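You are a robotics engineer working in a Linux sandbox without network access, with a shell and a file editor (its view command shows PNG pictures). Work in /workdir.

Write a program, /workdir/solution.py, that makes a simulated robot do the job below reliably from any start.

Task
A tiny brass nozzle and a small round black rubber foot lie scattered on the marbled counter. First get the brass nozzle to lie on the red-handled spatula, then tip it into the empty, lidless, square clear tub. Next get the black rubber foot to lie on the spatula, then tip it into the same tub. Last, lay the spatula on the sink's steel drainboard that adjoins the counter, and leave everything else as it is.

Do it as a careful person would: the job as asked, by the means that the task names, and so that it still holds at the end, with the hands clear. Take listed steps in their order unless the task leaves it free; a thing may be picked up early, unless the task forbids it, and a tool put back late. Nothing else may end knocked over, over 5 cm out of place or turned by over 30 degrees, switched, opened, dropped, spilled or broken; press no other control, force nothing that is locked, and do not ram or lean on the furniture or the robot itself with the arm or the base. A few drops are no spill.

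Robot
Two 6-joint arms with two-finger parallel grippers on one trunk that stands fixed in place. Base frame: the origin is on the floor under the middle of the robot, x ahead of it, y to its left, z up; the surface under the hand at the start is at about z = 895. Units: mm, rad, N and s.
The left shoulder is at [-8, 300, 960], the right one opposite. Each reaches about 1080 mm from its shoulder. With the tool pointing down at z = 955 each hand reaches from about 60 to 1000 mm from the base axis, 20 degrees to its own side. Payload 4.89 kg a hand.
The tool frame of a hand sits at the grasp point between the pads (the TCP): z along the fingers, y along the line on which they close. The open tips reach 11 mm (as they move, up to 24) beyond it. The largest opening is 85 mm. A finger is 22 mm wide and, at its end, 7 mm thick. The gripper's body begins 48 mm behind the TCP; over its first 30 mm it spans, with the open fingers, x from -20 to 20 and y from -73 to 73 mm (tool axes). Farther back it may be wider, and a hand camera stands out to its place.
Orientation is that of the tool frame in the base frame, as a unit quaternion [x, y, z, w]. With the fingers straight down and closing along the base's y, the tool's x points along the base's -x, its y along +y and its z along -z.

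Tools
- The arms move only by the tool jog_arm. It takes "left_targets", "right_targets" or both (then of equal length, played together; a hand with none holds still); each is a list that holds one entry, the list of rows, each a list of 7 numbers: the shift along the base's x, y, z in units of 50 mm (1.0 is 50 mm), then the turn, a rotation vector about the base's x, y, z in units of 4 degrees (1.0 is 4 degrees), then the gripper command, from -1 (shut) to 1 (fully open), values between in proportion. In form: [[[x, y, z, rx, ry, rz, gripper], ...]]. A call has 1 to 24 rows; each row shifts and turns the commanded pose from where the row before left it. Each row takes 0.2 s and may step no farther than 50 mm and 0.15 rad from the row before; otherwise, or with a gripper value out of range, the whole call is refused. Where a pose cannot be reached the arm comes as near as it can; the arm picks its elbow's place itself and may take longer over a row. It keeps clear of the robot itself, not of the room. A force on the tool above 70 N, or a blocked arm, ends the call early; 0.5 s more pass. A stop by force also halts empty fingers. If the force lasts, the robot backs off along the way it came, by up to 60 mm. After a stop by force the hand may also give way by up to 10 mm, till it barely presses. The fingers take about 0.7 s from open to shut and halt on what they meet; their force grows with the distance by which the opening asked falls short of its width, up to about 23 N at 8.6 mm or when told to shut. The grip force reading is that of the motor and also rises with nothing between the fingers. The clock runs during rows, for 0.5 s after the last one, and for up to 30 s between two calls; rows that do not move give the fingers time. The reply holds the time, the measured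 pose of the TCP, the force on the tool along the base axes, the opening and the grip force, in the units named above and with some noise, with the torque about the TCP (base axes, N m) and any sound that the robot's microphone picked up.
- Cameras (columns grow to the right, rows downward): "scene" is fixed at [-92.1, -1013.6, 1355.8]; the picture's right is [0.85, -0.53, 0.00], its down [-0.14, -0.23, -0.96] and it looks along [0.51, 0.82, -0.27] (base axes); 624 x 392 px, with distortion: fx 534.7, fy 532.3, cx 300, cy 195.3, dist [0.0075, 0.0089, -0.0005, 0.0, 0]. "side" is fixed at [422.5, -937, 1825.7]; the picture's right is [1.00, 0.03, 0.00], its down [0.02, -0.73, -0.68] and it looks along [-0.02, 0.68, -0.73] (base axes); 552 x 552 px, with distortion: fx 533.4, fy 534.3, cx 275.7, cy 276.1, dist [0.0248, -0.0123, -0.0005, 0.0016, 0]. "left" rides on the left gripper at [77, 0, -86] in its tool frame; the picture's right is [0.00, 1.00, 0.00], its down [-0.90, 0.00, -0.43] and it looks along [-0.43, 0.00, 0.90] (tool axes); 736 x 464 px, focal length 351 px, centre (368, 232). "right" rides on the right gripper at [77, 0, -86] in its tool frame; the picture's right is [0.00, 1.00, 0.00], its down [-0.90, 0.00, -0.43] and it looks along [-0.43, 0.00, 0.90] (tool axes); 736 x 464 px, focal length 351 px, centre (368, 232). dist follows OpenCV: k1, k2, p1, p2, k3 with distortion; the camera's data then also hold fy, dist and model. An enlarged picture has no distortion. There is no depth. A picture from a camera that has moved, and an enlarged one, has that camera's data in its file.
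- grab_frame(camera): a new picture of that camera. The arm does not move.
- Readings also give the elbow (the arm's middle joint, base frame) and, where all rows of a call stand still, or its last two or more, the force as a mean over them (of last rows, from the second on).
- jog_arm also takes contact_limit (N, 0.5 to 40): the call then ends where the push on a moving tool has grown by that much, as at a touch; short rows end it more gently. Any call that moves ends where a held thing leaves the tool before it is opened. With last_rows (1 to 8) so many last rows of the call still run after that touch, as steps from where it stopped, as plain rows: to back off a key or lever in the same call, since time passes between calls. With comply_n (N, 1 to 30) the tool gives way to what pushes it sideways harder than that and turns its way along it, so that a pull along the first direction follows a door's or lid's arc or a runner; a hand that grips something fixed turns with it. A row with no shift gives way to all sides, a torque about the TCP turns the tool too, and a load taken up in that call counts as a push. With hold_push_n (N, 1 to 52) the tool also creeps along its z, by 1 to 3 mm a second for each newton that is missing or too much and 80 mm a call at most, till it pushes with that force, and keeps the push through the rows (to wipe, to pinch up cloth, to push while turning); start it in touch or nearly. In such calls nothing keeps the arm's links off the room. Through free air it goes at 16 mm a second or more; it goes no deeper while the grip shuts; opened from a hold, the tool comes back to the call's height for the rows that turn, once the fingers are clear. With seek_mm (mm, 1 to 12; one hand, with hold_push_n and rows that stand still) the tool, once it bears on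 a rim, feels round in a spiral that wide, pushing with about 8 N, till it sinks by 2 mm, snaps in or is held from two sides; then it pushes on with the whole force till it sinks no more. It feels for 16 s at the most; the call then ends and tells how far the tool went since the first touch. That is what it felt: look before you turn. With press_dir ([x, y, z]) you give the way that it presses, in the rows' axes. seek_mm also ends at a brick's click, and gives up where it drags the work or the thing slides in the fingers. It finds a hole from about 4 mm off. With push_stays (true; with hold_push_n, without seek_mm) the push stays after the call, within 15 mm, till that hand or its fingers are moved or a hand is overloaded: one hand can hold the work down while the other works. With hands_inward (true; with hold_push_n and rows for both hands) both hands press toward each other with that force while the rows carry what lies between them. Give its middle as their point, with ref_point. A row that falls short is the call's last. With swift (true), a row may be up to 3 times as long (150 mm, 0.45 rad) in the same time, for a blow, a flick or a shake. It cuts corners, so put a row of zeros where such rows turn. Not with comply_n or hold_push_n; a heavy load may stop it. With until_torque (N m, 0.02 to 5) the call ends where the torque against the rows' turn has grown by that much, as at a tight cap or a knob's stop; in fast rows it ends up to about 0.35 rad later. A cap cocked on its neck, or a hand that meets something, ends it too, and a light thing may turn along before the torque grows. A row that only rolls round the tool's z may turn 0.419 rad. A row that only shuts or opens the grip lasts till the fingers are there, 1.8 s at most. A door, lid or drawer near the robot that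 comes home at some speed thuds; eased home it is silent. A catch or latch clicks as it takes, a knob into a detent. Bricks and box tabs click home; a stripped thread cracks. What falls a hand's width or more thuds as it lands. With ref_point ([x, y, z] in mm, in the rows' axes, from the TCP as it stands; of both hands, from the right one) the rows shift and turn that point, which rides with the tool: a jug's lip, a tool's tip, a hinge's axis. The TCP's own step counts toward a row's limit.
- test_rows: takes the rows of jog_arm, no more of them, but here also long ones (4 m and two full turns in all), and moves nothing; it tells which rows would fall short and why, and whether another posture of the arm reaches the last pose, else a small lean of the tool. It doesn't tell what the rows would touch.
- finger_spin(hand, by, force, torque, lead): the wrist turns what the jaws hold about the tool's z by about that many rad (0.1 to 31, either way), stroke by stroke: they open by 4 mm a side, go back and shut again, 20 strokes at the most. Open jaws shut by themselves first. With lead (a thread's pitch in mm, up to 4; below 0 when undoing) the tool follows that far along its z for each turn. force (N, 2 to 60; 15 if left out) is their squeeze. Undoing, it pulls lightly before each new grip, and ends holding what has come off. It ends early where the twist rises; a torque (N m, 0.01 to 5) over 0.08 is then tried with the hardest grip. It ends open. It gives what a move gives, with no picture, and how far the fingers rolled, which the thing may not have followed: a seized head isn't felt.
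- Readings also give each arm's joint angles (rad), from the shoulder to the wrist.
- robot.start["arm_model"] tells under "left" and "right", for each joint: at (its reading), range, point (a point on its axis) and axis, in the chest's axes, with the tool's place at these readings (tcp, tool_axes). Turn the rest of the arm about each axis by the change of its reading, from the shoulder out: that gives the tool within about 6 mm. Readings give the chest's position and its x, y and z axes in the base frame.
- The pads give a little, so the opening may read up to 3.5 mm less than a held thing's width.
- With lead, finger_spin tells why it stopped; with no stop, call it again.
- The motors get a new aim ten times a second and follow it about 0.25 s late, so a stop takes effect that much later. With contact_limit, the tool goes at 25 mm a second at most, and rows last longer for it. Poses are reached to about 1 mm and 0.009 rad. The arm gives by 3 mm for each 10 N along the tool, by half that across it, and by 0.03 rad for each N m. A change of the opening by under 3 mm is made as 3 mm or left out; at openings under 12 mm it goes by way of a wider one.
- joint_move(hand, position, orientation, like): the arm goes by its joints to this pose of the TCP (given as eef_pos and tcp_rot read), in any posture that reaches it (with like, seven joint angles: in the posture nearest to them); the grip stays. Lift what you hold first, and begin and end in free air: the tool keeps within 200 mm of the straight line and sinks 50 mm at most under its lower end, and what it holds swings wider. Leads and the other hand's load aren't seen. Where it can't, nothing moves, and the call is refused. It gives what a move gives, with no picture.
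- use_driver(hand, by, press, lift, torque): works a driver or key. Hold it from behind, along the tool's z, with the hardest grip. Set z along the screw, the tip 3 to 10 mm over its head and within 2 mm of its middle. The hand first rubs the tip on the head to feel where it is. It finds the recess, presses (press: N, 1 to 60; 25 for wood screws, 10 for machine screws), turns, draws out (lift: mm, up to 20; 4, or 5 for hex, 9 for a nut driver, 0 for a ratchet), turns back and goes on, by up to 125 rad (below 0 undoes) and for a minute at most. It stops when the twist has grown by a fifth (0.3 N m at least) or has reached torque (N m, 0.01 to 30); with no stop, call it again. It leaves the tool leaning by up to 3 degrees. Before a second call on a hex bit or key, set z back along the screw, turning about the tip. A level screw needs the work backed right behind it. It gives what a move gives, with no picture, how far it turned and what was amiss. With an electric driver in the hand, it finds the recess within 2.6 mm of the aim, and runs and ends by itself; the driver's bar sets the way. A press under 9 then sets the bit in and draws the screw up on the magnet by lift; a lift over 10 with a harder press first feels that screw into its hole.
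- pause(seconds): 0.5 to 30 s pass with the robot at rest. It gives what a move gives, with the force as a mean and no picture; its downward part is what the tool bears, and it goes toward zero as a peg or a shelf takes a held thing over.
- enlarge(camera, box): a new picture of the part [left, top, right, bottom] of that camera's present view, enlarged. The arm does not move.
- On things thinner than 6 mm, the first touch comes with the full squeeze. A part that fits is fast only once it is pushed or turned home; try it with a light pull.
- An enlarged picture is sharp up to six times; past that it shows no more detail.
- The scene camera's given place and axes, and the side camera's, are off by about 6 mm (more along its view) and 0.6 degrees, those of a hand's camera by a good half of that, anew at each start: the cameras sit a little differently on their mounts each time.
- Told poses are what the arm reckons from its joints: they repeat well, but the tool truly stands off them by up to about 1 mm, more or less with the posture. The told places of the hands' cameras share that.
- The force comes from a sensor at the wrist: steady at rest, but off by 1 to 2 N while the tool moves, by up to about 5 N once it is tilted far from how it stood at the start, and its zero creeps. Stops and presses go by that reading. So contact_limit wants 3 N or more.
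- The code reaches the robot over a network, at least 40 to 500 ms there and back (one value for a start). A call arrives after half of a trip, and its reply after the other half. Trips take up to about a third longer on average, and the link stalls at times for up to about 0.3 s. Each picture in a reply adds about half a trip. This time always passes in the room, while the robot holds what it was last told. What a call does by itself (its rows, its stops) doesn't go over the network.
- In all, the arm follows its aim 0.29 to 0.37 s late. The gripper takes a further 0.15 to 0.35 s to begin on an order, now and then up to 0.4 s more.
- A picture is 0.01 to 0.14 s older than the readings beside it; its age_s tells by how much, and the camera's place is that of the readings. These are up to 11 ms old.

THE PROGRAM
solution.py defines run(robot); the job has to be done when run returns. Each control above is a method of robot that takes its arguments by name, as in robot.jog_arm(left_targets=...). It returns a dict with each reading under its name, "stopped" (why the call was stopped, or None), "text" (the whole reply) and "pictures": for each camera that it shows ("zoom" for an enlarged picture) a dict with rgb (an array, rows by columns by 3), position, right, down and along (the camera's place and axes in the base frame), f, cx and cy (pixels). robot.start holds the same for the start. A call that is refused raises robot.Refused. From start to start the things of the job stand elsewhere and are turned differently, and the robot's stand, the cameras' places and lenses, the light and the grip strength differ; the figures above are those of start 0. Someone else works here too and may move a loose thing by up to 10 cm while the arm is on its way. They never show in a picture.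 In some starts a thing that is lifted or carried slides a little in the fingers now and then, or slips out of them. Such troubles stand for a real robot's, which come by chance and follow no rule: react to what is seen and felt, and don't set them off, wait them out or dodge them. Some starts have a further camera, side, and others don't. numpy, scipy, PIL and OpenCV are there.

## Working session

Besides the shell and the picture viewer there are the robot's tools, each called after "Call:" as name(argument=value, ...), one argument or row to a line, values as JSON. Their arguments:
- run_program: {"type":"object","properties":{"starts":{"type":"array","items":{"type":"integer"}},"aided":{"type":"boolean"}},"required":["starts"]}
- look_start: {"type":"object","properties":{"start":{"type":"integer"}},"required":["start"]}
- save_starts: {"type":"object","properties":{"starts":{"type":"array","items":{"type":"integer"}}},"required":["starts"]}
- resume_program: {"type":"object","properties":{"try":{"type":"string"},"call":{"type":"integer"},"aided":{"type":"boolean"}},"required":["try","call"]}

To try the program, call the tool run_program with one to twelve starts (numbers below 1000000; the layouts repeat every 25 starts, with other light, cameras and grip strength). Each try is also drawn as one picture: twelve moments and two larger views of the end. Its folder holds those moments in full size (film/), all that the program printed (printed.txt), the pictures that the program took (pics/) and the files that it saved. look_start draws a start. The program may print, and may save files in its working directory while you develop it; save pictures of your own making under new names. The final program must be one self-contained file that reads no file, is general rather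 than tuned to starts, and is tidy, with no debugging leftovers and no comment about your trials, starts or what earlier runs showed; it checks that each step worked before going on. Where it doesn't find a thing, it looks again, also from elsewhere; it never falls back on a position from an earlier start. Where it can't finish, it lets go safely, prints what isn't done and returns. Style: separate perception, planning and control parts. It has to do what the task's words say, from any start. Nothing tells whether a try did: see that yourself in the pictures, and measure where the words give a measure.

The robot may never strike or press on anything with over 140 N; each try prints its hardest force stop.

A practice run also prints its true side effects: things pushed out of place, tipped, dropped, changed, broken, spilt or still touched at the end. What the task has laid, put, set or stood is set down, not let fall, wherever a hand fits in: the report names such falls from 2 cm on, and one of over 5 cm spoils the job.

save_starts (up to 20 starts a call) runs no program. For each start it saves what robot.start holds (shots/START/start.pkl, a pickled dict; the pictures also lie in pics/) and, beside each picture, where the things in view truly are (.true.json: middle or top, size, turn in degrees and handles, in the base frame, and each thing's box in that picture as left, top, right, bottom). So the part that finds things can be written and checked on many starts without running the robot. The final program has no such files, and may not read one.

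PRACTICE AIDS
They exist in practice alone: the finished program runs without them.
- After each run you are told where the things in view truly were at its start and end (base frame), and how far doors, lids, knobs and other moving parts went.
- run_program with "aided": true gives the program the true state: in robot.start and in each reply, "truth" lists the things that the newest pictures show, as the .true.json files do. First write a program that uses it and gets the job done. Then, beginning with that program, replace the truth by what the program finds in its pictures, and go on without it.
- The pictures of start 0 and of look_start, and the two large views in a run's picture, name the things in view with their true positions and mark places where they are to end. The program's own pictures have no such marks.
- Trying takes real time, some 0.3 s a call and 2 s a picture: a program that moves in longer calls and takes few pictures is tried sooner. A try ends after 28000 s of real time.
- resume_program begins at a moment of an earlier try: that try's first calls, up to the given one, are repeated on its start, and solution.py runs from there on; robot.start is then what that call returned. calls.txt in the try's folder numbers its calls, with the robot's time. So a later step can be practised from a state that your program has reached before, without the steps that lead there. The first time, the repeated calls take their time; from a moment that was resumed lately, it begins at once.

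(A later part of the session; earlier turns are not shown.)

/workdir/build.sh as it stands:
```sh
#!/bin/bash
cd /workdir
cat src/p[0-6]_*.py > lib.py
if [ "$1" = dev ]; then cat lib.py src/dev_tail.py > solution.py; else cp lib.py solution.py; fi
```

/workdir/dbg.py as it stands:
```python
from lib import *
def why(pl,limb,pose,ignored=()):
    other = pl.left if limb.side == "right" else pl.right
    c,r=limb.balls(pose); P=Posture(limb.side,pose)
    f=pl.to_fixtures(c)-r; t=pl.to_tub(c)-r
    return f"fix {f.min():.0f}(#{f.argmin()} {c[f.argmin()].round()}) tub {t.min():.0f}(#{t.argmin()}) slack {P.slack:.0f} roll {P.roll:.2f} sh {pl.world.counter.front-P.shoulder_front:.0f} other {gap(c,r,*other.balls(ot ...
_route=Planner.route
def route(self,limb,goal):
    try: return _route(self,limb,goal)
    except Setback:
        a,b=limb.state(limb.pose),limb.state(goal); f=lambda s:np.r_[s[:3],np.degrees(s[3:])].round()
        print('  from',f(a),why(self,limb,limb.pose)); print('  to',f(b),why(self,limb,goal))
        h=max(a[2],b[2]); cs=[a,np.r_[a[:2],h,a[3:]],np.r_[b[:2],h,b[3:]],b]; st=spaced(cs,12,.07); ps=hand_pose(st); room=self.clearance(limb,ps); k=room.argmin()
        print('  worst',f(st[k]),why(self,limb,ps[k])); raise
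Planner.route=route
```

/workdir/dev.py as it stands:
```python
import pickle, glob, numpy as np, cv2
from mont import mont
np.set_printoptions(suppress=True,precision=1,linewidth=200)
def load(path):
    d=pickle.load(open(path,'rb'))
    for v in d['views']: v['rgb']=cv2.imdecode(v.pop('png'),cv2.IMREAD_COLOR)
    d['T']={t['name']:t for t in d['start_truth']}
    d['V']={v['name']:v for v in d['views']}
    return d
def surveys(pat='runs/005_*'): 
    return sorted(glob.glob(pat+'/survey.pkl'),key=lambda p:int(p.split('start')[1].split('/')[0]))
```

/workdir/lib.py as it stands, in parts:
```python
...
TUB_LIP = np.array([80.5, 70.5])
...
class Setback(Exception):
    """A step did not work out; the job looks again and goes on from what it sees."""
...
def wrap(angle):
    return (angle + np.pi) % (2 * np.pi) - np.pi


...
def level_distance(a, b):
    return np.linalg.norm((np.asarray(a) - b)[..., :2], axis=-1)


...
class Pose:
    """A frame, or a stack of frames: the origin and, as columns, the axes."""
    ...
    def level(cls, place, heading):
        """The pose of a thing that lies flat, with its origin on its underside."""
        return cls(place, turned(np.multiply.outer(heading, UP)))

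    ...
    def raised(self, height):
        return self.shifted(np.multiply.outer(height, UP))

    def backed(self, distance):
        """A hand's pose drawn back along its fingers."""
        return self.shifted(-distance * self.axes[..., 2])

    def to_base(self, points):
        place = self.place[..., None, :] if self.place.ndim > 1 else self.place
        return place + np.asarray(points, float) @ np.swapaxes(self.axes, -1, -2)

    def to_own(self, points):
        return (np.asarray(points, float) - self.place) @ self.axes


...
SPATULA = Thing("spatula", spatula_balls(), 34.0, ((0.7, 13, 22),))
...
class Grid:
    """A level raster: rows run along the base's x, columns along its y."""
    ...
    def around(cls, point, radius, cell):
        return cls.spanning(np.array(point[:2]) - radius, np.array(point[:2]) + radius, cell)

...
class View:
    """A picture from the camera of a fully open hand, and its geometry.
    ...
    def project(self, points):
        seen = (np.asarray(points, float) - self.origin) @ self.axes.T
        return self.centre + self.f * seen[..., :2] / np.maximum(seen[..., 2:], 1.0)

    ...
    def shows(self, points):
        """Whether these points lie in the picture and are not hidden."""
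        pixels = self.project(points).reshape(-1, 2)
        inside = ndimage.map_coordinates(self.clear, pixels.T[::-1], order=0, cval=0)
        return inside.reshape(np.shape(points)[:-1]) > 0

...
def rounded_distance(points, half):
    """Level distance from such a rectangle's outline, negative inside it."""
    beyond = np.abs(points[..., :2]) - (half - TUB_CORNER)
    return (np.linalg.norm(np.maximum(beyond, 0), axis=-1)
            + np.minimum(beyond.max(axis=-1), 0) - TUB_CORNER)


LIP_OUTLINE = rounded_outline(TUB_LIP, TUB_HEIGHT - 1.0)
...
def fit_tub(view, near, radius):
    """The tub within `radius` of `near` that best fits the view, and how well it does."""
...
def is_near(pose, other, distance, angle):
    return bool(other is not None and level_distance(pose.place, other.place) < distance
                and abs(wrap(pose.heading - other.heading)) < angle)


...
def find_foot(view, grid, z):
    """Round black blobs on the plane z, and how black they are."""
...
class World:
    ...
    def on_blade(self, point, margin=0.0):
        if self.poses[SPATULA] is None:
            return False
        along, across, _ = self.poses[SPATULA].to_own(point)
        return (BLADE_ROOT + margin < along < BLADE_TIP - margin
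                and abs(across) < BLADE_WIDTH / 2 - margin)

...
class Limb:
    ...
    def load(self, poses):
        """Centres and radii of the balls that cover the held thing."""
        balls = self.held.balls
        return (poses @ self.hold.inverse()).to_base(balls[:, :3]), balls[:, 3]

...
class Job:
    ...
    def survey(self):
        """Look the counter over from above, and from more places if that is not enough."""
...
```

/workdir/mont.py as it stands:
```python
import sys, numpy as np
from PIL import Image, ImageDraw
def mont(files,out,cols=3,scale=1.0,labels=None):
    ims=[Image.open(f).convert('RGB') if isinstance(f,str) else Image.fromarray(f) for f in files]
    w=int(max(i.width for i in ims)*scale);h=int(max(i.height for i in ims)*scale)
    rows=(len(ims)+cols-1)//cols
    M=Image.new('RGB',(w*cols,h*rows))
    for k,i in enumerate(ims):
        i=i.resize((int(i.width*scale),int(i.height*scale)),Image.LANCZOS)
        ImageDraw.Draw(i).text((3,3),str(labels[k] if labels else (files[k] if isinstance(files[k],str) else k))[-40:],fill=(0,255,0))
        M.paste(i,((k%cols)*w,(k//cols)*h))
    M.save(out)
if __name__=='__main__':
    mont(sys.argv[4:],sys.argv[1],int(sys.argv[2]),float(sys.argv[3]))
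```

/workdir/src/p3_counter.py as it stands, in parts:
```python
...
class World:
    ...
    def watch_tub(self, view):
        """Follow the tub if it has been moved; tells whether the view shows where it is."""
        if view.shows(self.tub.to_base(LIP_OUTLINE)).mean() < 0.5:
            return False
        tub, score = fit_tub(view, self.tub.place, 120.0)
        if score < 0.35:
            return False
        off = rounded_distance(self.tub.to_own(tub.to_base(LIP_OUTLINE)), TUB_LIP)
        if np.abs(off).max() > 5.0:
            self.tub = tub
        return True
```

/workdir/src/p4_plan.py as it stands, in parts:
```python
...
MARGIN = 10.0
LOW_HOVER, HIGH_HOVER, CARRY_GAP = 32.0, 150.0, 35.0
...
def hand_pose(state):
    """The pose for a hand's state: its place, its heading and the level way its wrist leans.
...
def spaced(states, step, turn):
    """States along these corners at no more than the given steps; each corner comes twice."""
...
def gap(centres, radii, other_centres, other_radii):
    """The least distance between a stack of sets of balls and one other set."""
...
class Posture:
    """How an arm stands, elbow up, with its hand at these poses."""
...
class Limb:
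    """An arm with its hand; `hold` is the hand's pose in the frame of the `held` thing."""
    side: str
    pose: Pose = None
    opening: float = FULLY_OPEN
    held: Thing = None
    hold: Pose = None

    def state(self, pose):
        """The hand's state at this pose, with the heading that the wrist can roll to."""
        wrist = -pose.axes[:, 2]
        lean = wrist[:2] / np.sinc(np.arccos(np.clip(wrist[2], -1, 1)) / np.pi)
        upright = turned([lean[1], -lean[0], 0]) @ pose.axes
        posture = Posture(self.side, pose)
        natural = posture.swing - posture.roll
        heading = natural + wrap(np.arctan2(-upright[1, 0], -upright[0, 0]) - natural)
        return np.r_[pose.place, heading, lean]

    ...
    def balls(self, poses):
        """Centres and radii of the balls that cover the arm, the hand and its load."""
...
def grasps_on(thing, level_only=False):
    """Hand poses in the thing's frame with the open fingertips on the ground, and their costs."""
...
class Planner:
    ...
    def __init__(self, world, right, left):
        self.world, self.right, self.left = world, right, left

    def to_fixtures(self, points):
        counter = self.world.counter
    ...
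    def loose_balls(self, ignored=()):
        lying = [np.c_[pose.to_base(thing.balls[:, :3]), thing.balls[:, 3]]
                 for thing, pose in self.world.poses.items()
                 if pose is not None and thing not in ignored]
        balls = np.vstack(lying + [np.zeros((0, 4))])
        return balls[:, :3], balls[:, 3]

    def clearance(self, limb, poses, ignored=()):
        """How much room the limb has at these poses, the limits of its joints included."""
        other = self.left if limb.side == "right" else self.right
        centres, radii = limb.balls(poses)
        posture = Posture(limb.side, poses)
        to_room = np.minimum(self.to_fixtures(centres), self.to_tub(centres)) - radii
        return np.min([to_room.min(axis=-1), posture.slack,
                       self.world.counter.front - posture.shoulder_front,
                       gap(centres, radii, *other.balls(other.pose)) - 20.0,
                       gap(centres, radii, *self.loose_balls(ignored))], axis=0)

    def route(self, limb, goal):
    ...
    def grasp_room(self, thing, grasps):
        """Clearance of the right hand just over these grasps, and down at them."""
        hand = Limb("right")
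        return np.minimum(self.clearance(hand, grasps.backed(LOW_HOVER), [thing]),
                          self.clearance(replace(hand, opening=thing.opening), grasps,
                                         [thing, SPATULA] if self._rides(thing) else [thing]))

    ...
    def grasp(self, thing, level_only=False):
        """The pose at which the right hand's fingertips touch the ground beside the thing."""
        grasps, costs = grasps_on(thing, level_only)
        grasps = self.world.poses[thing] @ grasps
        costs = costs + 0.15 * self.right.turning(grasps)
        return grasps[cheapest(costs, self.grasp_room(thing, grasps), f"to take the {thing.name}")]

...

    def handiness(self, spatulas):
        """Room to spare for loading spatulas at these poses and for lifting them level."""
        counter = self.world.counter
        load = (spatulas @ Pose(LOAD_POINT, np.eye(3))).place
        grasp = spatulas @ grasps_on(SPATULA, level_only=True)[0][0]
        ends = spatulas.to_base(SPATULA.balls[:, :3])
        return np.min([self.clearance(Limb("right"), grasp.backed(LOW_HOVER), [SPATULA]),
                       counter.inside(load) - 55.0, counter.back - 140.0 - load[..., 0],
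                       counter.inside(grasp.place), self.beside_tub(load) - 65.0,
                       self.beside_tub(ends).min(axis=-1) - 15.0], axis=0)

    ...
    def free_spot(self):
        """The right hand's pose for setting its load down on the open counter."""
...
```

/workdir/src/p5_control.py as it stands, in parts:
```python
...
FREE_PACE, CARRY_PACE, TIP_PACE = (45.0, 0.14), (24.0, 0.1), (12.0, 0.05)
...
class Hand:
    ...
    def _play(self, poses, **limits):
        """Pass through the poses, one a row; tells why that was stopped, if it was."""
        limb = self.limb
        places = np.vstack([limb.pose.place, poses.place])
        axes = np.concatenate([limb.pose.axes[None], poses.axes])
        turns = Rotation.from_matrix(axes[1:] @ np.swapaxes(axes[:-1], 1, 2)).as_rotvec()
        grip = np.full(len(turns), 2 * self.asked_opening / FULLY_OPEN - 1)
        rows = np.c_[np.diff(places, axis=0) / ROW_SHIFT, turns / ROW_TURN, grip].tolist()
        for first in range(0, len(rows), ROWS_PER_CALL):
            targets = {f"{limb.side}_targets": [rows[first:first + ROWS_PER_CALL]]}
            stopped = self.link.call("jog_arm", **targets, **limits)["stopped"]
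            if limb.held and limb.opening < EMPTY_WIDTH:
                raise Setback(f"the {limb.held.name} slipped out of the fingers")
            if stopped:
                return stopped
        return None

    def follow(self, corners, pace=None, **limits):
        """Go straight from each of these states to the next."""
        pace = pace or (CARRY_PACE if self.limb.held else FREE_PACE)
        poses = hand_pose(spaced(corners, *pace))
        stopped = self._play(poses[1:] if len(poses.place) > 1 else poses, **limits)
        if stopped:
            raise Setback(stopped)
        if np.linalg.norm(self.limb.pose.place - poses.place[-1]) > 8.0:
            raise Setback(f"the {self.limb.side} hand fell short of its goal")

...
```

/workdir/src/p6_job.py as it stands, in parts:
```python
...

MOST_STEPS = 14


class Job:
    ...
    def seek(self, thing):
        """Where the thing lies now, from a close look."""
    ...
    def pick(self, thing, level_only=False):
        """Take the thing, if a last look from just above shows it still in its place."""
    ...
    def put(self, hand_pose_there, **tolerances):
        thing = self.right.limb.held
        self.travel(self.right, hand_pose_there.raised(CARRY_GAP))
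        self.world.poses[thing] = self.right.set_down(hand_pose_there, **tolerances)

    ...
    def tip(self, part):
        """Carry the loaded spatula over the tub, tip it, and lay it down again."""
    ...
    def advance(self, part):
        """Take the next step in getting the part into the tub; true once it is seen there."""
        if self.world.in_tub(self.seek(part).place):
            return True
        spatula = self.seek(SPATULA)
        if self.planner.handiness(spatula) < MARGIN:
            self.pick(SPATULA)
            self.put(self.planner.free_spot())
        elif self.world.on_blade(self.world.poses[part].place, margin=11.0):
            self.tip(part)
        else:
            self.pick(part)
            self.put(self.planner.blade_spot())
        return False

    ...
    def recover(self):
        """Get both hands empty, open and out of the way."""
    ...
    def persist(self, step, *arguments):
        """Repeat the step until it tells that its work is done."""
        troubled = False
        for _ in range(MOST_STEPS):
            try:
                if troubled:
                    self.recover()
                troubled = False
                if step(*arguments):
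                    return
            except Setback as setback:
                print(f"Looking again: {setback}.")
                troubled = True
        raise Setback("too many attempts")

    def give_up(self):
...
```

```bash
cd /workdir && python3 - <<'E'
def sub(p,a,b):
    s=open(p).read(); assert s.count(a)==1,(p,a,s.count(a)); open(p,'w').write(s.replace(a,b))
sub('src/p3_counter.py','''        tub, score = fit_tub(view, self.tub.place, 120.0)
        if score < 0.35:
            return False
        off = rounded_distance(self.tub.to_own(tub.to_base(LIP_OUTLINE)), TUB_LIP)
        if np.abs(off).max() > 5.0:
            self.tub = tub
        return True
''','''        tub, score = fit_tub(view, self.tub.place, 120.0)
        if score < 0.3:
            return False
        # Being nearly square, the tub fits almost as well a quarter turn further on.
        tub = Pose.level(tub.place, self.tub.heading + wrap(4 * (tub.heading - self.tub.heading)) / 4)
        blur_of_view = 4.0 + 0.015 * level_distance(view.origin, tub.place)
        if not is_near(tub, self.tub, blur_of_view, blur_of_view / 60):
            self.tub = tub
        return True
''')
sub('src/p4_plan.py','''        self.world, self.right, self.left = world, right, left
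''','''        self.world, self.right, self.left = world, right, left
        self.knocks = []
''')
sub('src/p4_plan.py','''        return np.min([to_room.min(axis=-1), posture.slack,
                       self.world.counter.front - posture.shoulder_front,
                       gap(centres, radii, *other.balls(other.pose)) - 20.0,
                       gap(centres, radii, *self.loose_balls(ignored))], axis=0)
''','''        from_knocks = [np.linalg.norm(posture.centres - Posture(side, pose).centres, axis=-1)
                       .max(axis=-1) / 3 for side, pose in self.knocks if side == limb.side]
        return np.min([to_room.min(axis=-1), posture.slack, *from_knocks,
                       self.world.counter.front - posture.shoulder_front,
                       gap(centres, radii, *other.balls(other.pose)) - 20.0,
                       gap(centres, radii, *self.loose_balls(ignored)) + 7.0], axis=0)
''')
sub('src/p4_plan.py','''        ends = spatulas.to_base(SPATULA.balls[:, :3])
        return np.min([self.clearance(Limb("right"), grasp.backed(LOW_HOVER), [SPATULA]),
''','''        ends = spatulas.to_base(SPATULA.balls[:, :3])
        loading = Posture("right", Pose(load, grasp.axes).raised(2 * CARRY_GAP))
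        return np.min([self.grasp_room(SPATULA, grasp),
                       (self.to_fixtures(loading.centres) - loading.radii).min(axis=-1),
''')
E
./build.sh dev; python3 t_plan.py 2>&1 | cut -c1-330 | grep -E "FAIL|stage|from|worst|  to"
```

```text
3 stage[ 586. -240.]-60 tip h-90 end[ -0. -54.] z[148. 128. 113.  84.] L[ 469.  100. 1203.] tip h-90 end[ -0. -54.] z[148. 128. 113.  84.] L[ 469.  100. 1203.] board[540. 315.]20 4.1
7 stage[ 506. -320.]-150 tip h-135 end[-38. -38.] z[148. 131. 113.  84.] L[ 469.  100. 1203.] tip h-135 end[-38. -38.] z[148. 131. 113.  84.] L[ 469.  100. 1203.] board[542. 302.]0 3.7
8 stage[ 586. -280.]90 tip h-75 end[ 14. -53.] z[148. 128. 110.  84.] L[ 569. -250. 1153.] tip h-75 end[ 14. -53.] z[148. 128. 110.  84.] L[ 569. -250. 1153.] board[540. 315.]20 3.3
11 stage[ 386. -248.]120 tip h60 end[ 0. 54.] z[148. 136. 129. 116.] L[ 665.  -40. 1155.] lean(rubber f [-9. -1.]) tip h60 end[ 0. 54.] z[148. 136. 129. 116.] L[ 665.  -40. 1155.] board[540. 267.]160 3.8
13 lean(spatula [11.  3.]) stage[ 346. -240.]-30 tip h15 end[38. 38.] z[148. 139. 129. 107.] L[ 569.  100. 1203.] lean(rubber f [-9.  1.]) tip h60 end[27. 47.] z[148. 134. 119.  84.] L[ 469.  -40. 1203.] board[439. 388.]80 3.8
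16 stage[386.  -0.]-120 tip h-90 end[ -0. -54.] z[148. 131. 113.  84.] L[ 369.   30. 1203.] lean(rubber f [-6.  6.]) tip h-105 end[-14. -53.] z[148. 128. 107.  84.] L[ 369.  -40. 1203.] board[542. 302.]-0 3.9
19 stage[346.   0.]-30 tip h-60 end[ 27. -47.] z[148. 131. 113.  84.] L[ 369.   30. 1153.] tip h-60 end[ 27. -47.] z[148. 131. 113.  84.] L[ 369.   30. 1153.] board[540. 315.]20 4.4
20 stage[626. -48.]180 tip h-60 end[ -0. -54.] z[148. 139. 132. 107.] L[ 365. -180. 1205.] tip h-45 end[ 14. -53.] z[148. 136. 126. 101.] L[ 565.   30. 1205.] board[542. 254.]0 4.5
22 stage[ 546. -120.]60 tip h-45 end[ 14. -53.] z[148. 133. 123.  92.] L[ 369. -180. 1203.] lean(rubber f [-4. 18.]) tip h-45 end[ 14. -53.] z[148. 133. 123.  92.] L[ 369. -180. 1203.] board[542. 302.]0 4.0
24 lean(spatula [-10. -22.]) stage[426. -40.]-90 tip h-75 end[ 14. -53.] z[148. 128. 107.  84.] L[ 469.  170. 1203.] tip h-60 end[ 27. -47.] z[148. 131. 116.  84.] L[ 569.  -40. 1153.] board[542. 302.]0 4.0
```

```bash
cd /workdir && grep -n "knocks\|AISLE\|blur_of_view" src/*.py && python3 - <<'E'
def sub(p,a,b):
    s=open(p).read(); assert s.count(a)==1,(p,a,s.count(a)); open(p,'w').write(s.replace(a,b))
# knocks live on the limb
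sub('src/p4_plan.py','''        self.knocks = []
''','')
sub('src/p4_plan.py','''        from_knocks = [np.linalg.norm(posture.centres - Posture(side, pose).centres, axis=-1)
                       .max(axis=-1) / 3 for side, pose in self.knocks if side == limb.side]
''','''        from_knocks = [np.linalg.norm(posture.centres - knock, axis=-1).max(axis=-1) / 3
                       for knock in (self.right if limb.side == "right" else self.left).knocks]
''')
sub('src/p4_plan.py','''    """An arm with its hand; `hold` is the hand's pose in the frame of the `held` thing."""
''','''    """An arm with its hand.

    `hold` is the hand's pose in the frame of the `held` thing.  `knocks` are
    the postures in which the arm has met something unforeseen.
    """
''')
sub('src/p4_plan.py','''    hold: Pose = None

''','''    hold: Pose = None
    knocks: tuple = ()

''')
sub('src/p5_control.py','''        if stopped:
            raise Setback(stopped)
        if np.linalg.norm''','''        if stopped:
            self.limb.knocks += (Posture(self.limb.side, self.limb.pose).centres,)
            raise Setback(stopped)
        if np.linalg.norm''')
sub('src/p5_control.py','''    def follow(self, corners, pace=None, **limits):
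        """Go straight from each of these states to the next."""
        pace = pace or (CARRY_PACE if self.limb.held else FREE_PACE)
        poses = hand_pose(spaced(corners, *pace))
        stopped = self._play(poses[1:] if len(poses.place) > 1 else poses, **limits)
''','''    def follow(self, corners):
        """Go straight from each of these states to the next."""
        poses = hand_pose(spaced(corners, *(CARRY_PACE if self.limb.held else FREE_PACE)))
        stopped = self._play(poses[1:] if len(poses.place) > 1 else poses)
''')
sub('src/p4_plan.py','''    def handiness(self, spatulas):''','''    def crowded(self, part):
        """Whether the spatula lies too close beside the part for the fingers to get at it."""
        grasps = self.world.poses[part] @ grasps_on(part)[0]
        to_spatula = level_distance(self.world.poses[SPATULA].to_base(SPATULA.balls[:, :3]),
                                    self.world.poses[part].place).min()
        return to_spatula < 60.0 and self.grasp_room(part, grasps).max() < MARGIN

    def handiness(self, spatulas):''')
sub('src/p6_job.py','''        spatula = self.seek(SPATULA)
        if self.planner.handiness(spatula) < MARGIN:
            self.pick(SPATULA)
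            self.put(self.planner.free_spot())
        elif self.world.on_blade(self.world.poses[part].place, margin=11.0):
            self.tip(part)
''','''        handy = self.planner.handiness(self.seek(SPATULA)) >= MARGIN
        if handy and self.world.on_blade(self.world.poses[part].place, margin=11.0):
            self.tip(part)
        elif not handy or self.planner.crowded(part):
            self.pick(SPATULA)
            self.put(self.planner.free_spot())
''')
sub('src/p6_job.py','''MOST_STEPS = 14
''','''MOST_STEPS, MOST_SETBACKS_IN_A_ROW = 30, 8
''')
sub('src/p6_job.py','''        troubled = False
        for _ in range(MOST_STEPS):
            try:
                if troubled:
                    self.recover()
                troubled = False
                if step(*arguments):
                    return
            except Setback as setback:
                print(f"Looking again: {setback}.")
                troubled = True
        raise Setback("too many attempts")
''','''        setbacks = 0
        for _ in range(MOST_STEPS):
            try:
                if setbacks:
                    self.recover()
                if step(*arguments):
                    return
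                setbacks = 0
            except Setback as setback:
                setbacks += 1
                if setbacks == MOST_SETBACKS_IN_A_ROW:
                    raise
                print(f"Looking again: {setback}.")
        raise Setback("too many attempts")
''')
E
./build.sh dev; python3 t_plan.py 2>&1 | grep -c board
```

```text
src/p3_counter.py:171:        blur_of_view = 4.0 + 0.015 * level_distance(view.origin, tub.place)
src/p3_counter.py:172:        if not is_near(tub, self.tub, blur_of_view, blur_of_view / 60):
src/p4_plan.py:17:AISLE = 440.0
src/p4_plan.py:192:        self.knocks = []
src/p4_plan.py:204:                       to_clutter, points[..., 0] - counter.front + AISLE], axis=0)
src/p4_plan.py:231:        from_knocks = [np.linalg.norm(posture.centres - Posture(side, pose).centres, axis=-1)
src/p4_plan.py:232:                       .max(axis=-1) / 3 for side, pose in self.knocks if side == limb.side]
src/p4_plan.py:233:        return np.min([to_room.min(axis=-1), posture.slack, *from_knocks,
25
```

Call:
run_program(
  starts=[6,7,8,11,13,14,15,16,17,18,19,20],
  aided=true,
)

```text
start 6: the program ran to its end; ended at 237 s after 120 calls; force stops 0; side effects: none; picture: runs/009_start6/film.png
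truly, at the start (base frame, mm): spray jet middle [445.0, -14.0, 906.0], turned -161.0 degrees; rubber spatula middle [329.0, -162.0, 899.0], turned -12.0 degrees; small clear tub middle [695.0, -447.0, 957.0], turned -43.0 degrees; rubber foot middle [544.0, -125.0, 902.0], turned -151.0 degrees; clean side drainboard top [530.0, 442.0, 872.0], turned -180.0 degrees; capped wall faucet cold handle middle [794.0, -337.0, 1305.0], turned to 0.0 degrees (shut 0.0, open 90.0); capped wall faucet hot handle middle [794.0, -103.0, 1305.0], turned to 0.0 degrees (shut 0.0, open 90.0)
truly, at the end (base frame, mm): spray jet middle [651.0, -422.0, 907.0], turned -73.0 degrees; rubber spatula middle [539.0, 300.0, 876.0], turned 0.0 degrees; small clear tub middle [695.0, -447.0, 957.0], turned -43.0 degrees; rubber foot middle [717.0, -456.0, 910.0], turned -28.0 degrees; clean side drainboard top [530.0, 442.0, 872.0], turned -180.0 degrees
truly, parts that move: capped wall faucet cold handle turns from 0 (shut) to 90 (open) degrees: 0 at the start, 0 to 0 on the way, 0 at the end; capped wall faucet hot handle turns from 0 (shut) to 90 (open) degrees: 0 at the start, 0 to 0 on the way, 0 at the end
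Both parts are in the tub and the spatula lies on the drainboard.

start 7: the program ran to its end; ended at 342 s after 141 calls; force stops 0; side effects: none; picture: runs/009_start7/film.png
truly, at the start (base frame, mm): spray jet middle [399.0, 40.0, 906.0], turned 154.0 degrees; rubber spatula middle [298.0, -155.0, 899.0], turned -98.0 degrees; small clear tub middle [478.0, -102.0, 957.0], turned 39.0 degrees; rubber foot middle [647.0, -33.0, 902.0], turned 112.0 degrees; clean side drainboard top [530.0, 442.0, 872.0], turned 180.0 degrees; capped wall faucet hot handle middle [794.0, -104.0, 1305.0], turned to 0.0 degrees (shut 0.0, open 90.0)
truly, at the end (base frame, mm): spray jet middle [537.0, -99.0, 907.0], turned 52.0 degrees; rubber spatula middle [544.0, 302.0, 876.0], turned 0.0 degrees; small clear tub middle [478.0, -103.0, 957.0], turned 39.0 degrees; rubber foot middle [444.0, -135.0, 906.0], turned 64.0 degrees; clean side drainboard top [530.0, 442.0, 872.0], turned 180.0 degrees
truly, parts that move: capped wall faucet hot handle turns from 0 (shut) to 90 (open) degrees: 0 at the start, 0 to 0 on the way, 0 at the end; capped wall faucet cold handle turns from 0 (shut) to 90 (open) degrees: 0 at the start, 0 to 0 on the way, 0 at the end
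Both parts are in the tub and the spatula lies on the drainboard.

start 8: the program ran to its end; ended at 283 s after 136 calls; force stops 0; side effects: none; picture: runs/009_start8/film.png
truly, at the start (base frame, mm): spray jet middle [539.0, -1.0, 906.0], turned -168.0 degrees; rubber spatula middle [553.0, -283.0, 899.0], turned 177.0 degrees; small clear tub middle [493.0, -502.0, 957.0], turned 133.0 degrees; rubber foot middle [451.0, -184.0, 902.0], turned -59.0 degrees; clean side drainboard top [530.0, 442.0, 872.0], turned -180.0 degrees; capped wall faucet cold handle middle [794.0, -337.0, 1305.0], turned to 0.0 degrees (shut 0.0, open 90.0); capped wall faucet hot handle middle [794.0, -103.0, 1305.0], turned to 0.0 degrees (shut 0.0, open 90.0)
truly, at the end (base frame, mm): spray jet middle [455.0, -484.0, 910.0], turned 30.0 degrees; rubber spatula middle [540.0, 295.0, 876.0], turned 0.0 degrees; small clear tub middle [493.0, -502.0, 957.0], turned 133.0 degrees; rubber foot middle [553.0, -514.0, 910.0], turned 15.0 degrees; clean side drainboard top [530.0, 442.0, 872.0], turned -180.0 degrees
truly, parts that move: capped wall faucet cold handle turns from 0 (shut) to 90 (open) degrees: 0 at the start, 0 to 0 on the way, 0 at the end; capped wall faucet hot handle turns from 0 (shut) to 90 (open) degrees: 0 at the start, 0 to 0 on the way, 0 at the end
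Both parts are in the tub and the spatula lies on the drainboard.

start 11: the program ran to its end; ended at 338 s after 153 calls; force stops 0; side effects: none; picture: runs/009_start11/film.png
truly, at the start (base frame, mm): spray jet middle [393.0, -8.0, 906.0], turned 157.0 degrees; rubber spatula middle [343.0, -257.0, 899.0], turned -177.0 degrees; small clear tub middle [741.0, -325.0, 957.0], turned 112.0 degrees; rubber foot middle [705.0, -21.0, 902.0], turned 7.0 degrees; clean side drainboard top [530.0, 392.0, 872.0], turned 180.0 degrees
truly, at the end (base frame, mm): spray jet middle [737.0, -343.0, 907.0], turned 124.0 degrees; rubber spatula middle [532.0, 266.0, 876.0], turned 160.0 degrees; small clear tub middle [741.0, -325.0, 957.0], turned 112.0 degrees; rubber foot middle [752.0, -275.0, 910.0], turned 104.0 degrees; clean side drainboard top [530.0, 392.0, 872.0], turned 180.0 degrees
truly, parts that move: capped wall faucet cold handle turns from 0 (shut) to 90 (open) degrees: 0 at the start, 0 to 0 on the way, 0 at the end; capped wall faucet hot handle turns from 0 (shut) to 90 (open) degrees: 0 at the start, 0 to 0 on the way, 0 at the end
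Looking again: the spatula slipped out of the fingers.
Both parts are in the tub and the spatula lies on the drainboard.

start 13: the program ran to its end; ended at 367 s after 175 calls; force stops 0; side effects: none; picture: runs/009_start13/film.png
truly, at the start (base frame, mm): spray jet middle [348.0, -83.0, 906.0], turned -46.0 degrees; rubber spatula middle [316.0, -198.0, 899.0], turned 15.0 degrees; small clear tub middle [613.0, -171.0, 957.0], turned -56.0 degrees; rubber foot middle [463.0, -105.0, 902.0], turned -38.0 degrees; clean side drainboard top [530.0, 442.0, 872.0], turned 180.0 degrees
truly, at the end (base frame, mm): spray jet middle [577.0, -213.0, 907.0], turned -13.0 degrees; rubber spatula middle [472.0, 378.0, 876.0], turned 60.0 degrees; small clear tub middle [605.0, -178.0, 957.0], turned -57.0 degrees; rubber foot middle [642.0, -161.0, 910.0], turned -160.0 degrees; clean side drainboard top [530.0, 442.0, 872.0], turned 180.0 degrees
truly, parts that move: capped wall faucet cold handle turns from 0 (shut) to 90 (open) degrees: 0 at the start, 0 to 0 on the way, 0 at the end; capped wall faucet hot handle turns from 0 (shut) to 90 (open) degrees: 0 at the start, 0 to 0 on the way, 0 at the end
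Looking again: the brass nozzle slipped out of the fingers.
Both parts are in the tub and the spatula lies on the drainboard.

start 14: the program ran to its end; ended at 759 s after 331 calls; force stops 0; side effects: none; picture: runs/009_start14/film.png
truly, at the start (base frame, mm): spray jet middle [510.0, -175.0, 906.0], turned -141.0 degrees; rubber spatula middle [364.0, -354.0, 899.0], turned -68.0 degrees; small clear tub middle [647.0, -483.0, 957.0], turned 29.0 degrees; rubber foot middle [671.0, 43.0, 902.0], turned 49.0 degrees; clean side drainboard top [530.0, 442.0, 872.0], turned -180.0 degrees; capped wall faucet cold handle middle [794.0, -337.0, 1305.0], turned to 0.0 degrees (shut 0.0, open 90.0); capped wall faucet hot handle middle [794.0, -103.0, 1305.0], turned to 0.0 degrees (shut 0.0, open 90.0)
truly, at the end (base frame, mm): spray jet middle [668.0, -424.0, 907.0], turned 94.0 degrees; rubber spatula middle [591.0, -303.0, 899.0], turned -150.0 degrees; small clear tub middle [647.0, -483.0, 957.0], turned 29.0 degrees; rubber foot middle [583.0, -471.0, 913.0], turned 67.0 degrees; clean side drainboard top [530.0, 442.0, 872.0], turned -180.0 degrees; capped wall faucet cold handle middle [794.0, -337.0, 1305.0], turned to 0.0 degrees (shut 0.0, open 90.0); lidded storage box lid middle [530.0, -810.0, 1057.0], turned -160.0 degrees
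truly, parts that move: capped wall faucet cold handle turns from 0 (shut) to 90 (open) degrees: 0 at the start, 0 to 0 on the way, 0 at the end; capped wall faucet hot handle turns from 0 (shut) to 90 (open) degrees: 0 at the start, 0 to 0 on the way, 0 at the end
Looking again: the rubber foot is nowhere to be seen.
Looking again: the rubber foot is nowhere to be seen.
Looking again: the rubber foot is nowhere to be seen.
Looking again: the rubber foot is nowhere to be seen.
Looking again: the rubber foot is nowhere to be seen.
Looking again: the rubber foot is nowhere to be seen.
Looking again: the rubber foot is nowhere to be seen.
Not done (the rubber foot is nowhere to be seen): tip the rubber foot into the tub; lay the spatula on the drainboard.

start 15: the program ran to its end; ended at 244 s after 117 calls; force stops 0; side effects: none; picture: runs/009_start15/film.png
truly, at the start (base frame, mm): spray jet middle [469.0, -116.0, 906.0], turned -145.0 degrees; rubber spatula middle [447.0, -280.0, 899.0], turned 1.0 degrees; small clear tub middle [490.0, -524.0, 957.0], turned -12.0 degrees; rubber foot middle [570.0, -183.0, 902.0], turned 172.0 degrees; clean side drainboard top [530.0, 442.0, 872.0], turned -180.0 degrees; capped wall faucet cold handle middle [794.0, -337.0, 1305.0], turned to 0.0 degrees (shut 0.0, open 90.0); capped wall faucet hot handle middle [794.0, -103.0, 1305.0], turned to 0.0 degrees (shut 0.0, open 90.0)
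truly, at the end (base frame, mm): spray jet middle [482.0, -554.0, 907.0], turned 24.0 degrees; rubber spatula middle [536.0, 304.0, 876.0], turned 0.0 degrees; small clear tub middle [490.0, -524.0, 957.0], turned -12.0 degrees; rubber foot middle [515.0, -557.0, 906.0], turned 126.0 degrees; clean side drainboard top [530.0, 442.0, 872.0], turned -180.0 degrees
truly, parts that move: capped wall faucet cold handle turns from 0 (shut) to 90 (open) degrees: 0 at the start, 0 to 0 on the way, 0 at the end; capped wall faucet hot handle turns from 0 (shut) to 90 (open) degrees: 0 at the start, 0 to 0 on the way, 0 at the end
Both parts are in the tub and the spatula lies on the drainboard.

start 16: the program ran to its end; ended at 293 s after 131 calls; force stops 0; side effects: none; picture: runs/009_start16/film.png
truly, at the start (base frame, mm): spray jet middle [495.0, -33.0, 906.0], turned 122.0 degrees; rubber spatula middle [532.0, 80.0, 899.0], turned -10.0 degrees; small clear tub middle [470.0, -280.0, 957.0], turned -75.0 degrees; rubber foot middle [700.0, -15.0, 902.0], turned -166.0 degrees; clean side drainboard top [530.0, 442.0, 872.0], turned -180.0 degrees; capped wall faucet hot handle middle [794.0, -103.0, 1305.0], turned to 0.0 degrees (shut 0.0, open 90.0)
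truly, at the end (base frame, mm): spray jet middle [428.0, -268.0, 907.0], turned -4.0 degrees; rubber spatula middle [537.0, 317.0, 876.0], turned 20.0 degrees; small clear tub middle [470.0, -281.0, 957.0], turned -75.0 degrees; rubber foot middle [483.0, -322.0, 906.0], turned 124.0 degrees; clean side drainboard top [530.0, 442.0, 872.0], turned -180.0 degrees
truly, parts that move: capped wall faucet hot handle turns from 0 (shut) to 90 (open) degrees: 0 at the start, 0 to 0 on the way, 0 at the end; capped wall faucet cold handle turns from 0 (shut) to 90 (open) degrees: 0 at the start, 0 to 0 on the way, 0 at the end
Both parts are in the tub and the spatula lies on the drainboard.

start 17: the program ran to its end; ended at 293 s after 129 calls; force stops 0; side effects: none; picture: runs/009_start17/film.png
truly, at the start (base frame, mm): spray jet middle [277.0, 13.0, 906.0], turned -87.0 degrees; rubber spatula middle [419.0, -326.0, 899.0], turned 152.0 degrees; small clear tub middle [707.0, -324.0, 957.0], turned -7.0 degrees; rubber foot middle [396.0, -126.0, 902.0], turned 101.0 degrees; clean side drainboard top [530.0, 392.0, 872.0], turned -180.0 degrees; capped wall faucet cold handle middle [794.0, -387.0, 1305.0], turned to 0.0 degrees (shut 0.0, open 90.0); capped wall faucet hot handle middle [794.0, -153.0, 1305.0], turned to 0.0 degrees (shut 0.0, open 90.0)
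truly, at the end (base frame, mm): spray jet middle [725.0, -285.0, 910.0], turned 105.0 degrees; rubber spatula middle [511.0, 314.0, 876.0], turned 120.0 degrees; small clear tub middle [707.0, -324.0, 957.0], turned -8.0 degrees; rubber foot middle [726.0, -324.0, 906.0], turned 90.0 degrees; clean side drainboard top [530.0, 392.0, 872.0], turned -180.0 degrees
truly, parts that move: capped wall faucet cold handle turns from 0 (shut) to 90 (open) degrees: 0 at the start, 0 to 0 on the way, 0 at the end; capped wall faucet hot handle turns from 0 (shut) to 90 (open) degrees: 0 at the start, 0 to 0 on the way, 0 at the end
Both parts are in the tub and the spatula lies on the drainboard.

start 18: the program ran to its end; ended at 598 s after 287 calls; force stops 0; side effects: none; picture: runs/009_start18/film.png
truly, at the start (base frame, mm): spray jet middle [458.0, -200.0, 906.0], turned 67.0 degrees; rubber spatula middle [548.0, -316.0, 899.0], turned 28.0 degrees; small clear tub middle [734.0, -63.0, 957.0], turned 94.0 degrees; rubber foot middle [415.0, -54.0, 902.0], turned -1.0 degrees; clean side drainboard top [530.0, 492.0, 872.0], turned 180.0 degrees
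truly, at the end (base frame, mm): spray jet middle [773.0, -79.0, 907.0], turned 77.0 degrees; rubber spatula middle [539.0, -84.0, 899.0], turned 90.0 degrees; small clear tub middle [734.0, -63.0, 957.0], turned 94.0 degrees; rubber foot middle [730.0, -9.0, 912.0], turned 48.0 degrees; clean side drainboard top [530.0, 492.0, 872.0], turned 180.0 degrees; capped wall faucet hot handle middle [794.0, -54.0, 1305.0], turned to 0.0 degrees (shut 0.0, open 90.0); capped wall faucet cold handle middle [794.0, -287.0, 1305.0], turned to 0.0 degrees (shut 0.0, open 90.0)
truly, parts that move: capped wall faucet hot handle turns from 0 (shut) to 90 (open) degrees: 0 at the start, 0 to 0 on the way, 0 at the end; capped wall faucet cold handle turns from 0 (shut) to 90 (open) degrees: 0 at the start, 0 to 0 on the way, 0 at the end
Looking again: the rubber foot can't be made out.
Looking again: the rubber foot can't be made out.
Looking again: the rubber foot can't be made out.
Looking again: the rubber foot can't be made out.
Looking again: the rubber foot can't be made out.
Looking again: the rubber foot can't be made out.
Looking again: the rubber foot can't be made out.
Not done (the rubber foot can't be made out): tip the rubber foot into the tub; lay the spatula on the drainboard.

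start 19: the program ran to its end; ended at 266 s after 131 calls; force stops 0; side effects: none; picture: runs/009_start19/film.png
truly, at the start (base frame, mm): spray jet middle [346.0, -223.0, 906.0], turned 117.0 degrees; rubber spatula middle [315.0, 8.0, 899.0], turned -117.0 degrees; small clear tub middle [578.0, -303.0, 957.0], turned -63.0 degrees; rubber foot middle [660.0, 69.0, 902.0], turned -147.0 degrees; clean side drainboard top [530.0, 442.0, 872.0], turned -180.0 degrees; capped wall faucet hot handle middle [794.0, -103.0, 1305.0], turned to 0.0 degrees (shut 0.0, open 90.0)
truly, at the end (base frame, mm): spray jet middle [562.0, -256.0, 907.0], turned 4.0 degrees; rubber spatula middle [536.0, 314.0, 876.0], turned 20.0 degrees; small clear tub middle [578.0, -303.0, 957.0], turned -63.0 degrees; rubber foot middle [603.0, -342.0, 906.0], turned 118.0 degrees; clean side drainboard top [530.0, 442.0, 872.0], turned -180.0 degrees
truly, parts that move: capped wall faucet hot handle turns from 0 (shut) to 90 (open) degrees: 0 at the start, 0 to 0 on the way, 0 at the end; capped wall faucet cold handle turns from 0 (shut) to 90 (open) degrees: 0 at the start, 0 to 0 on the way, 0 at the end
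Both parts are in the tub and the spatula lies on the drainboard.

start 20: the program ran to its end; ended at 279 s after 134 calls; force stops 0; side effects: none; picture: runs/009_start20/film.png
truly, at the start (base frame, mm): spray jet middle [363.0, -89.0, 906.0], turned -9.0 degrees; rubber spatula middle [517.0, 22.0, 899.0], turned 175.0 degrees; small clear tub middle [691.0, -342.0, 957.0], turned -165.0 degrees; rubber foot middle [548.0, -210.0, 902.0], turned -25.0 degrees; clean side drainboard top [530.0, 392.0, 872.0], turned 180.0 degrees; capped wall faucet cold handle middle [794.0, -387.0, 1305.0], turned to 0.0 degrees (shut 0.0, open 90.0); capped wall faucet hot handle middle [794.0, -154.0, 1305.0], turned to 0.0 degrees (shut 0.0, open 90.0)
truly, at the end (base frame, mm): spray jet middle [648.0, -334.0, 907.0], turned 48.0 degrees; rubber spatula middle [539.0, 253.0, 876.0], turned 0.0 degrees; small clear tub middle [691.0, -342.0, 957.0], turned -165.0 degrees; rubber foot middle [698.0, -354.0, 906.0], turned 16.0 degrees; clean side drainboard top [530.0, 392.0, 872.0], turned 180.0 degrees
truly, parts that move: capped wall faucet cold handle turns from 0 (shut) to 90 (open) degrees: 0 at the start, 0 to 0 on the way, 0 at the end; capped wall faucet hot handle turns from 0 (shut) to 90 (open) degrees: 0 at the start, 0 to 0 on the way, 0 at the end
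Both parts are in the tub and the spatula lies on the drainboard.
```

```bash
cd /workdir && python3 - <<'E'
from dev import *
from lib import *
ims=[];labs=[]
for s in (14,18):
    d=load(f'runs/009_start{s}/survey.pkl')
    vs=[v for v in d['views'] if v['hand']=='right' and 'F' in v['truth'] and v['truth']['F'][2]>910.5 and v['truth']['F'][2]<915 and v['truth']['F'][4]>20]
    print(s,[ (v['name'],v['tcp'][0].round().tolist()) for v in vs[:5]],vs[0]['truth'])
    n=0
    for v in vs:
        view=View(v,'right',v['tcp'][1],v['mount']); F=v['truth']['F'][:3]
        if not view.shows(F): continue
        c=view.project(F).astype(int); im=np.pad(v['rgb'],((80,80),(80,80),(0,0)))[c[1]:c[1]+160,c[0]:c[0]+160]
        ims.append(cv2.resize(im,None,fx=2,fy=2,interpolation=cv2.INTER_CUBIC)); labs.append(f"{s} #{v['name']} {[ (p.round().tolist(),round(float(w),2)) for p,w in find_foot(view,Grid.around(F,100,1.25),895.)]}"); n+=1
        if n==4: break
mont(ims,'tmp/a.png',4,1,labs)
E
grep -n "T\[" runs/009_start13/log.txt | cut -c1-260
```

```text
14 [(107, [589.0, -482.0, 1137.0]), (109, [520.0, -520.0, 1200.0]), (111, [610.0, -591.0, 1200.0]), (113, [419.0, -540.0, 1229.0]), (115, [641.0, -290.0, 1200.0])] {'N': array([ 668., -424.,  907.,   94.,  103.]), 'S': array([ 591., -303.,  899., -150.,    0.]), 'T': array([ 647., -483.,  957.,   29.,    0.]), 'F': array([ 583., -471.,  913.,   67.,   88.])}
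18 [(101, [663.0, -20.0, 1135.0]), (103, [601.0, -11.0, 1200.0]), (105, [550.0, -210.0, 1200.0]), (107, [664.0, -102.0, 1136.0]), (109, [599.0, -10.0, 1200.0])] {'N': array([773., -79., 907.,  77., 103.]), 'S': array([539., -84., 899.,  90.,   0.]), 'T': array([734., -63., 957.,  94.,   0.]), 'F': array([730.,  -9., 912.,  48.,  97.])}
1:start N[348 -83 906 -46   0] S[ 316 -198  899   15    0] T[ 613 -171  957  -56    0] F[ 463 -105  902  -38    0]
164:  #98 184.8 jog_ r21 [ 533.5 -306.9 1073.5] [60  0  0] w17.9 F[-0.1, 0.2, -0.6] M[-0.08, 0.04, 0.0]  | N[ 607 -198 1042  140   94] S[ 556 -268 1045   60   10] T[ 613 -172  957  -56    0] 
169:  #101 195.0 jog_ r23 [ 576.1 -232.5 1099.6] [60 27 47] w17.9 F[-0.1, 1.0, 1.3] M[0.11, -0.17, 0.09]  | N[ 581 -211  907  -12  103] S[ 578 -230 1046   60   63] T[ 608 -176  957  -57    0] 
171:  #103 200.3 jog_ r14 [ 533.8 -307.6 1073.5] [60  0  0] w17.9 F[0.2, 0.2, -0.3] M[-0.06, 0.08, 0.01]  | N[ 577 -214  907  -13  103] S[ 556 -268 1045   60    9] T[ 605 -178  957  -57    0] 
```

View /workdir/tmp/a.png

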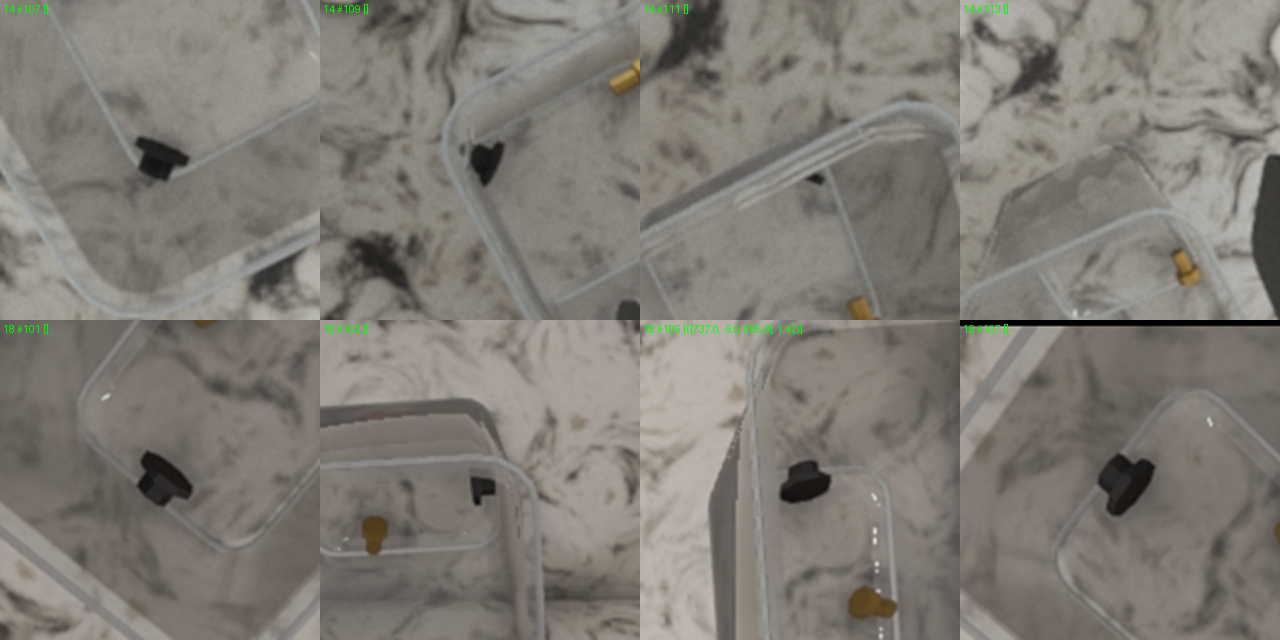

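```bash
cd /workdir && ls runs/009_start13/ runs/009_start13/pics | head -30; ls runs/009_start13/pics | wc -l;  ls runs/009_start13/pics | grep -E "^(09[0-9]|10[0-3])"; sed -n '/#92 /,/#106 /p' runs/009_start13/log.txt | cut -c1-200; du -sh runs; df -h . | tail -1
```

```text
runs/009_start13/:
calls.txt
film
film.png
log.txt
pics
printed.txt
solution.py
survey.pkl

runs/009_start13/pics:
000_left.json
000_left.png
000_right.json
000_right.png
000_scene.json
000_scene.png
000_side.json
000_side.png
002_right.json
002_right.png
005_left.json
005_left.png
007_left.json
007_left.png
011_right.json
011_right.png
013_right.json
013_right.png
016_right.json
96
091_right.json
091_right.png
  #92 170.9 jog_ r5 [ 296.  -134.   952.7] [59  0  1] w85.1 F[0.0, 0.0, 0.6] M[0.0, 0.01, 0.01]  |  
  #93 170.9 grab r0 [ 296.  -134.   952.7] [59  0  1] w85.1 F M  |  
 watch_tub -> False 
 sight spatula -> [ 301.2 -124.   897.2] 59.9 
  #94 175.9 jog_ r20 [ 296.4 -132.5  918.5] [60  0  0] w33.9 F[0.0, 0.0, 1.0] M[0.05, 0.01, 0.01] stopped in row 20 (right hand): the force on the tool changed by as much as was asked; the commanded p
 touch -> -1.6590752754553928 
  #95 176.9 jog_ r1 [ 295.8 -133.1  924.8] [60  0  0] w33.9 F[0.1, 0.1, -0.2] M[0.01, 0.04, -0.01]  |  
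  #96 177.8 jog_ r1 [ 296.2 -132.6  919.4] [60  0  0] w33.9 F[0.3, -0.3, 1.0] M[0.04, 0.06, 0.01]  |  
  #97 179.7 jog_ r1 [ 296.1 -132.6  919.7] [60  0  0] w17.9 F[-0.1, -0.1, 0.6] M[0.14, -0.09, 0.03]  | S[319 -93 900  60   0] 
  #98 184.8 jog_ r21 [ 533.5 -306.9 1073.5] [60  0  0] w17.9 F[-0.1, 0.2, -0.6] M[-0.08, 0.04, 0.0]  | N[ 607 -198 1042  140   94] S[ 556 -268 1045   60   10] T[ 613 -172  957  -56    0] 
check_tub 
  #99 188.2 jog_ l13 [ 463.4  -40.4 1207.6] [-41 -15  13] w85.1 F[0.1, 0.0, -0.2] M[-0.06, 0.03, -0.02]  | N[ 602 -194 1041  147   94] S[ 556 -268 1044   60   10] 
  #100 188.2 enla l0 [ 463.4  -40.4 1207.6] [-41 -15  13] w85.1 F M  | N[ 602 -195 1041  147   94] 
 watch_tub -> True [ 612.4 -170.4  897.2] 123.5
  #101 195.0 jog_ r23 [ 576.1 -232.5 1099.6] [60 27 47] w17.9 F[-0.1, 1.0, 1.3] M[0.11, -0.17, 0.09]  | N[ 581 -211  907  -12  103] S[ 578 -230 1046   60   63] T[ 608 -176  957  -57    0] 
  #102 196.7 paus r0 [ 576.1 -232.6 1099.6] [60 27 47] w17.9 F[-0.4, 1.0, 1.1] M[0.09, -0.19, 0.13]  |  
  #103 200.3 jog_ r14 [ 533.8 -307.6 1073.5] [60  0  0] w17.9 F[0.2, 0.2, -0.3] M[-0.06, 0.08, 0.01]  | N[ 577 -214  907  -13  103] S[ 556 -268 1045   60    9] T[ 605 -178  957  -57    0] 
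  #104 203.7 jog_ l13 [ 379.4  519.4 1299.5] [0 0 0] w85.1 F[0.3, 0.3, -0.2] M[-0.03, 0.05, 0.02]  | S[ 556 -268 1044   60    9] 
put [ 506.9 -374.7  921.4] -60.1
  #105 207.7 jog_ r13 [ 506.9 -375.   956.4] [120   0   0] w17.9 F[0.0, -0.5, -0.2] M[0.05, -0.01, 0.01]  | S[ 484 -336  928  120    9] 
  #106 209.8 jog_ r24 [ 506.1 -374.4  945.2] [119   0   0] w17.9 F[0.5, -0.1, -0.6] M[-0.01, 0.05, 0.0] stopped in row 7 (right hand): the force on the tool changed by as much as was asked; the comman
1.6G	runs
/dev/vda        252G  3.1G   79G   4% /
```

```bash
cd /workdir && cat > solution.py <<'E'
import pickle
def run(robot):
    r=robot.grab_frame(camera='right')
    pickle.dump({k:v for k,v in r.items()},open('held.pkl','wb'))
    print([ (t['name'],t.get('centre'),t.get('tilt')) for t in r.get('truth',[])])
E
head -3 runs/009_start13/calls.txt | cut -c1-150; sed -n '97,99p' runs/009_start13/calls.txt | cut -c1-150
```

```text
1 2.6 s jog_arm
2 2.8 s grab_frame
3 5.9 s jog_arm
97 179.7 s jog_arm
98 184.8 s jog_arm
99 188.2 s jog_arm
```

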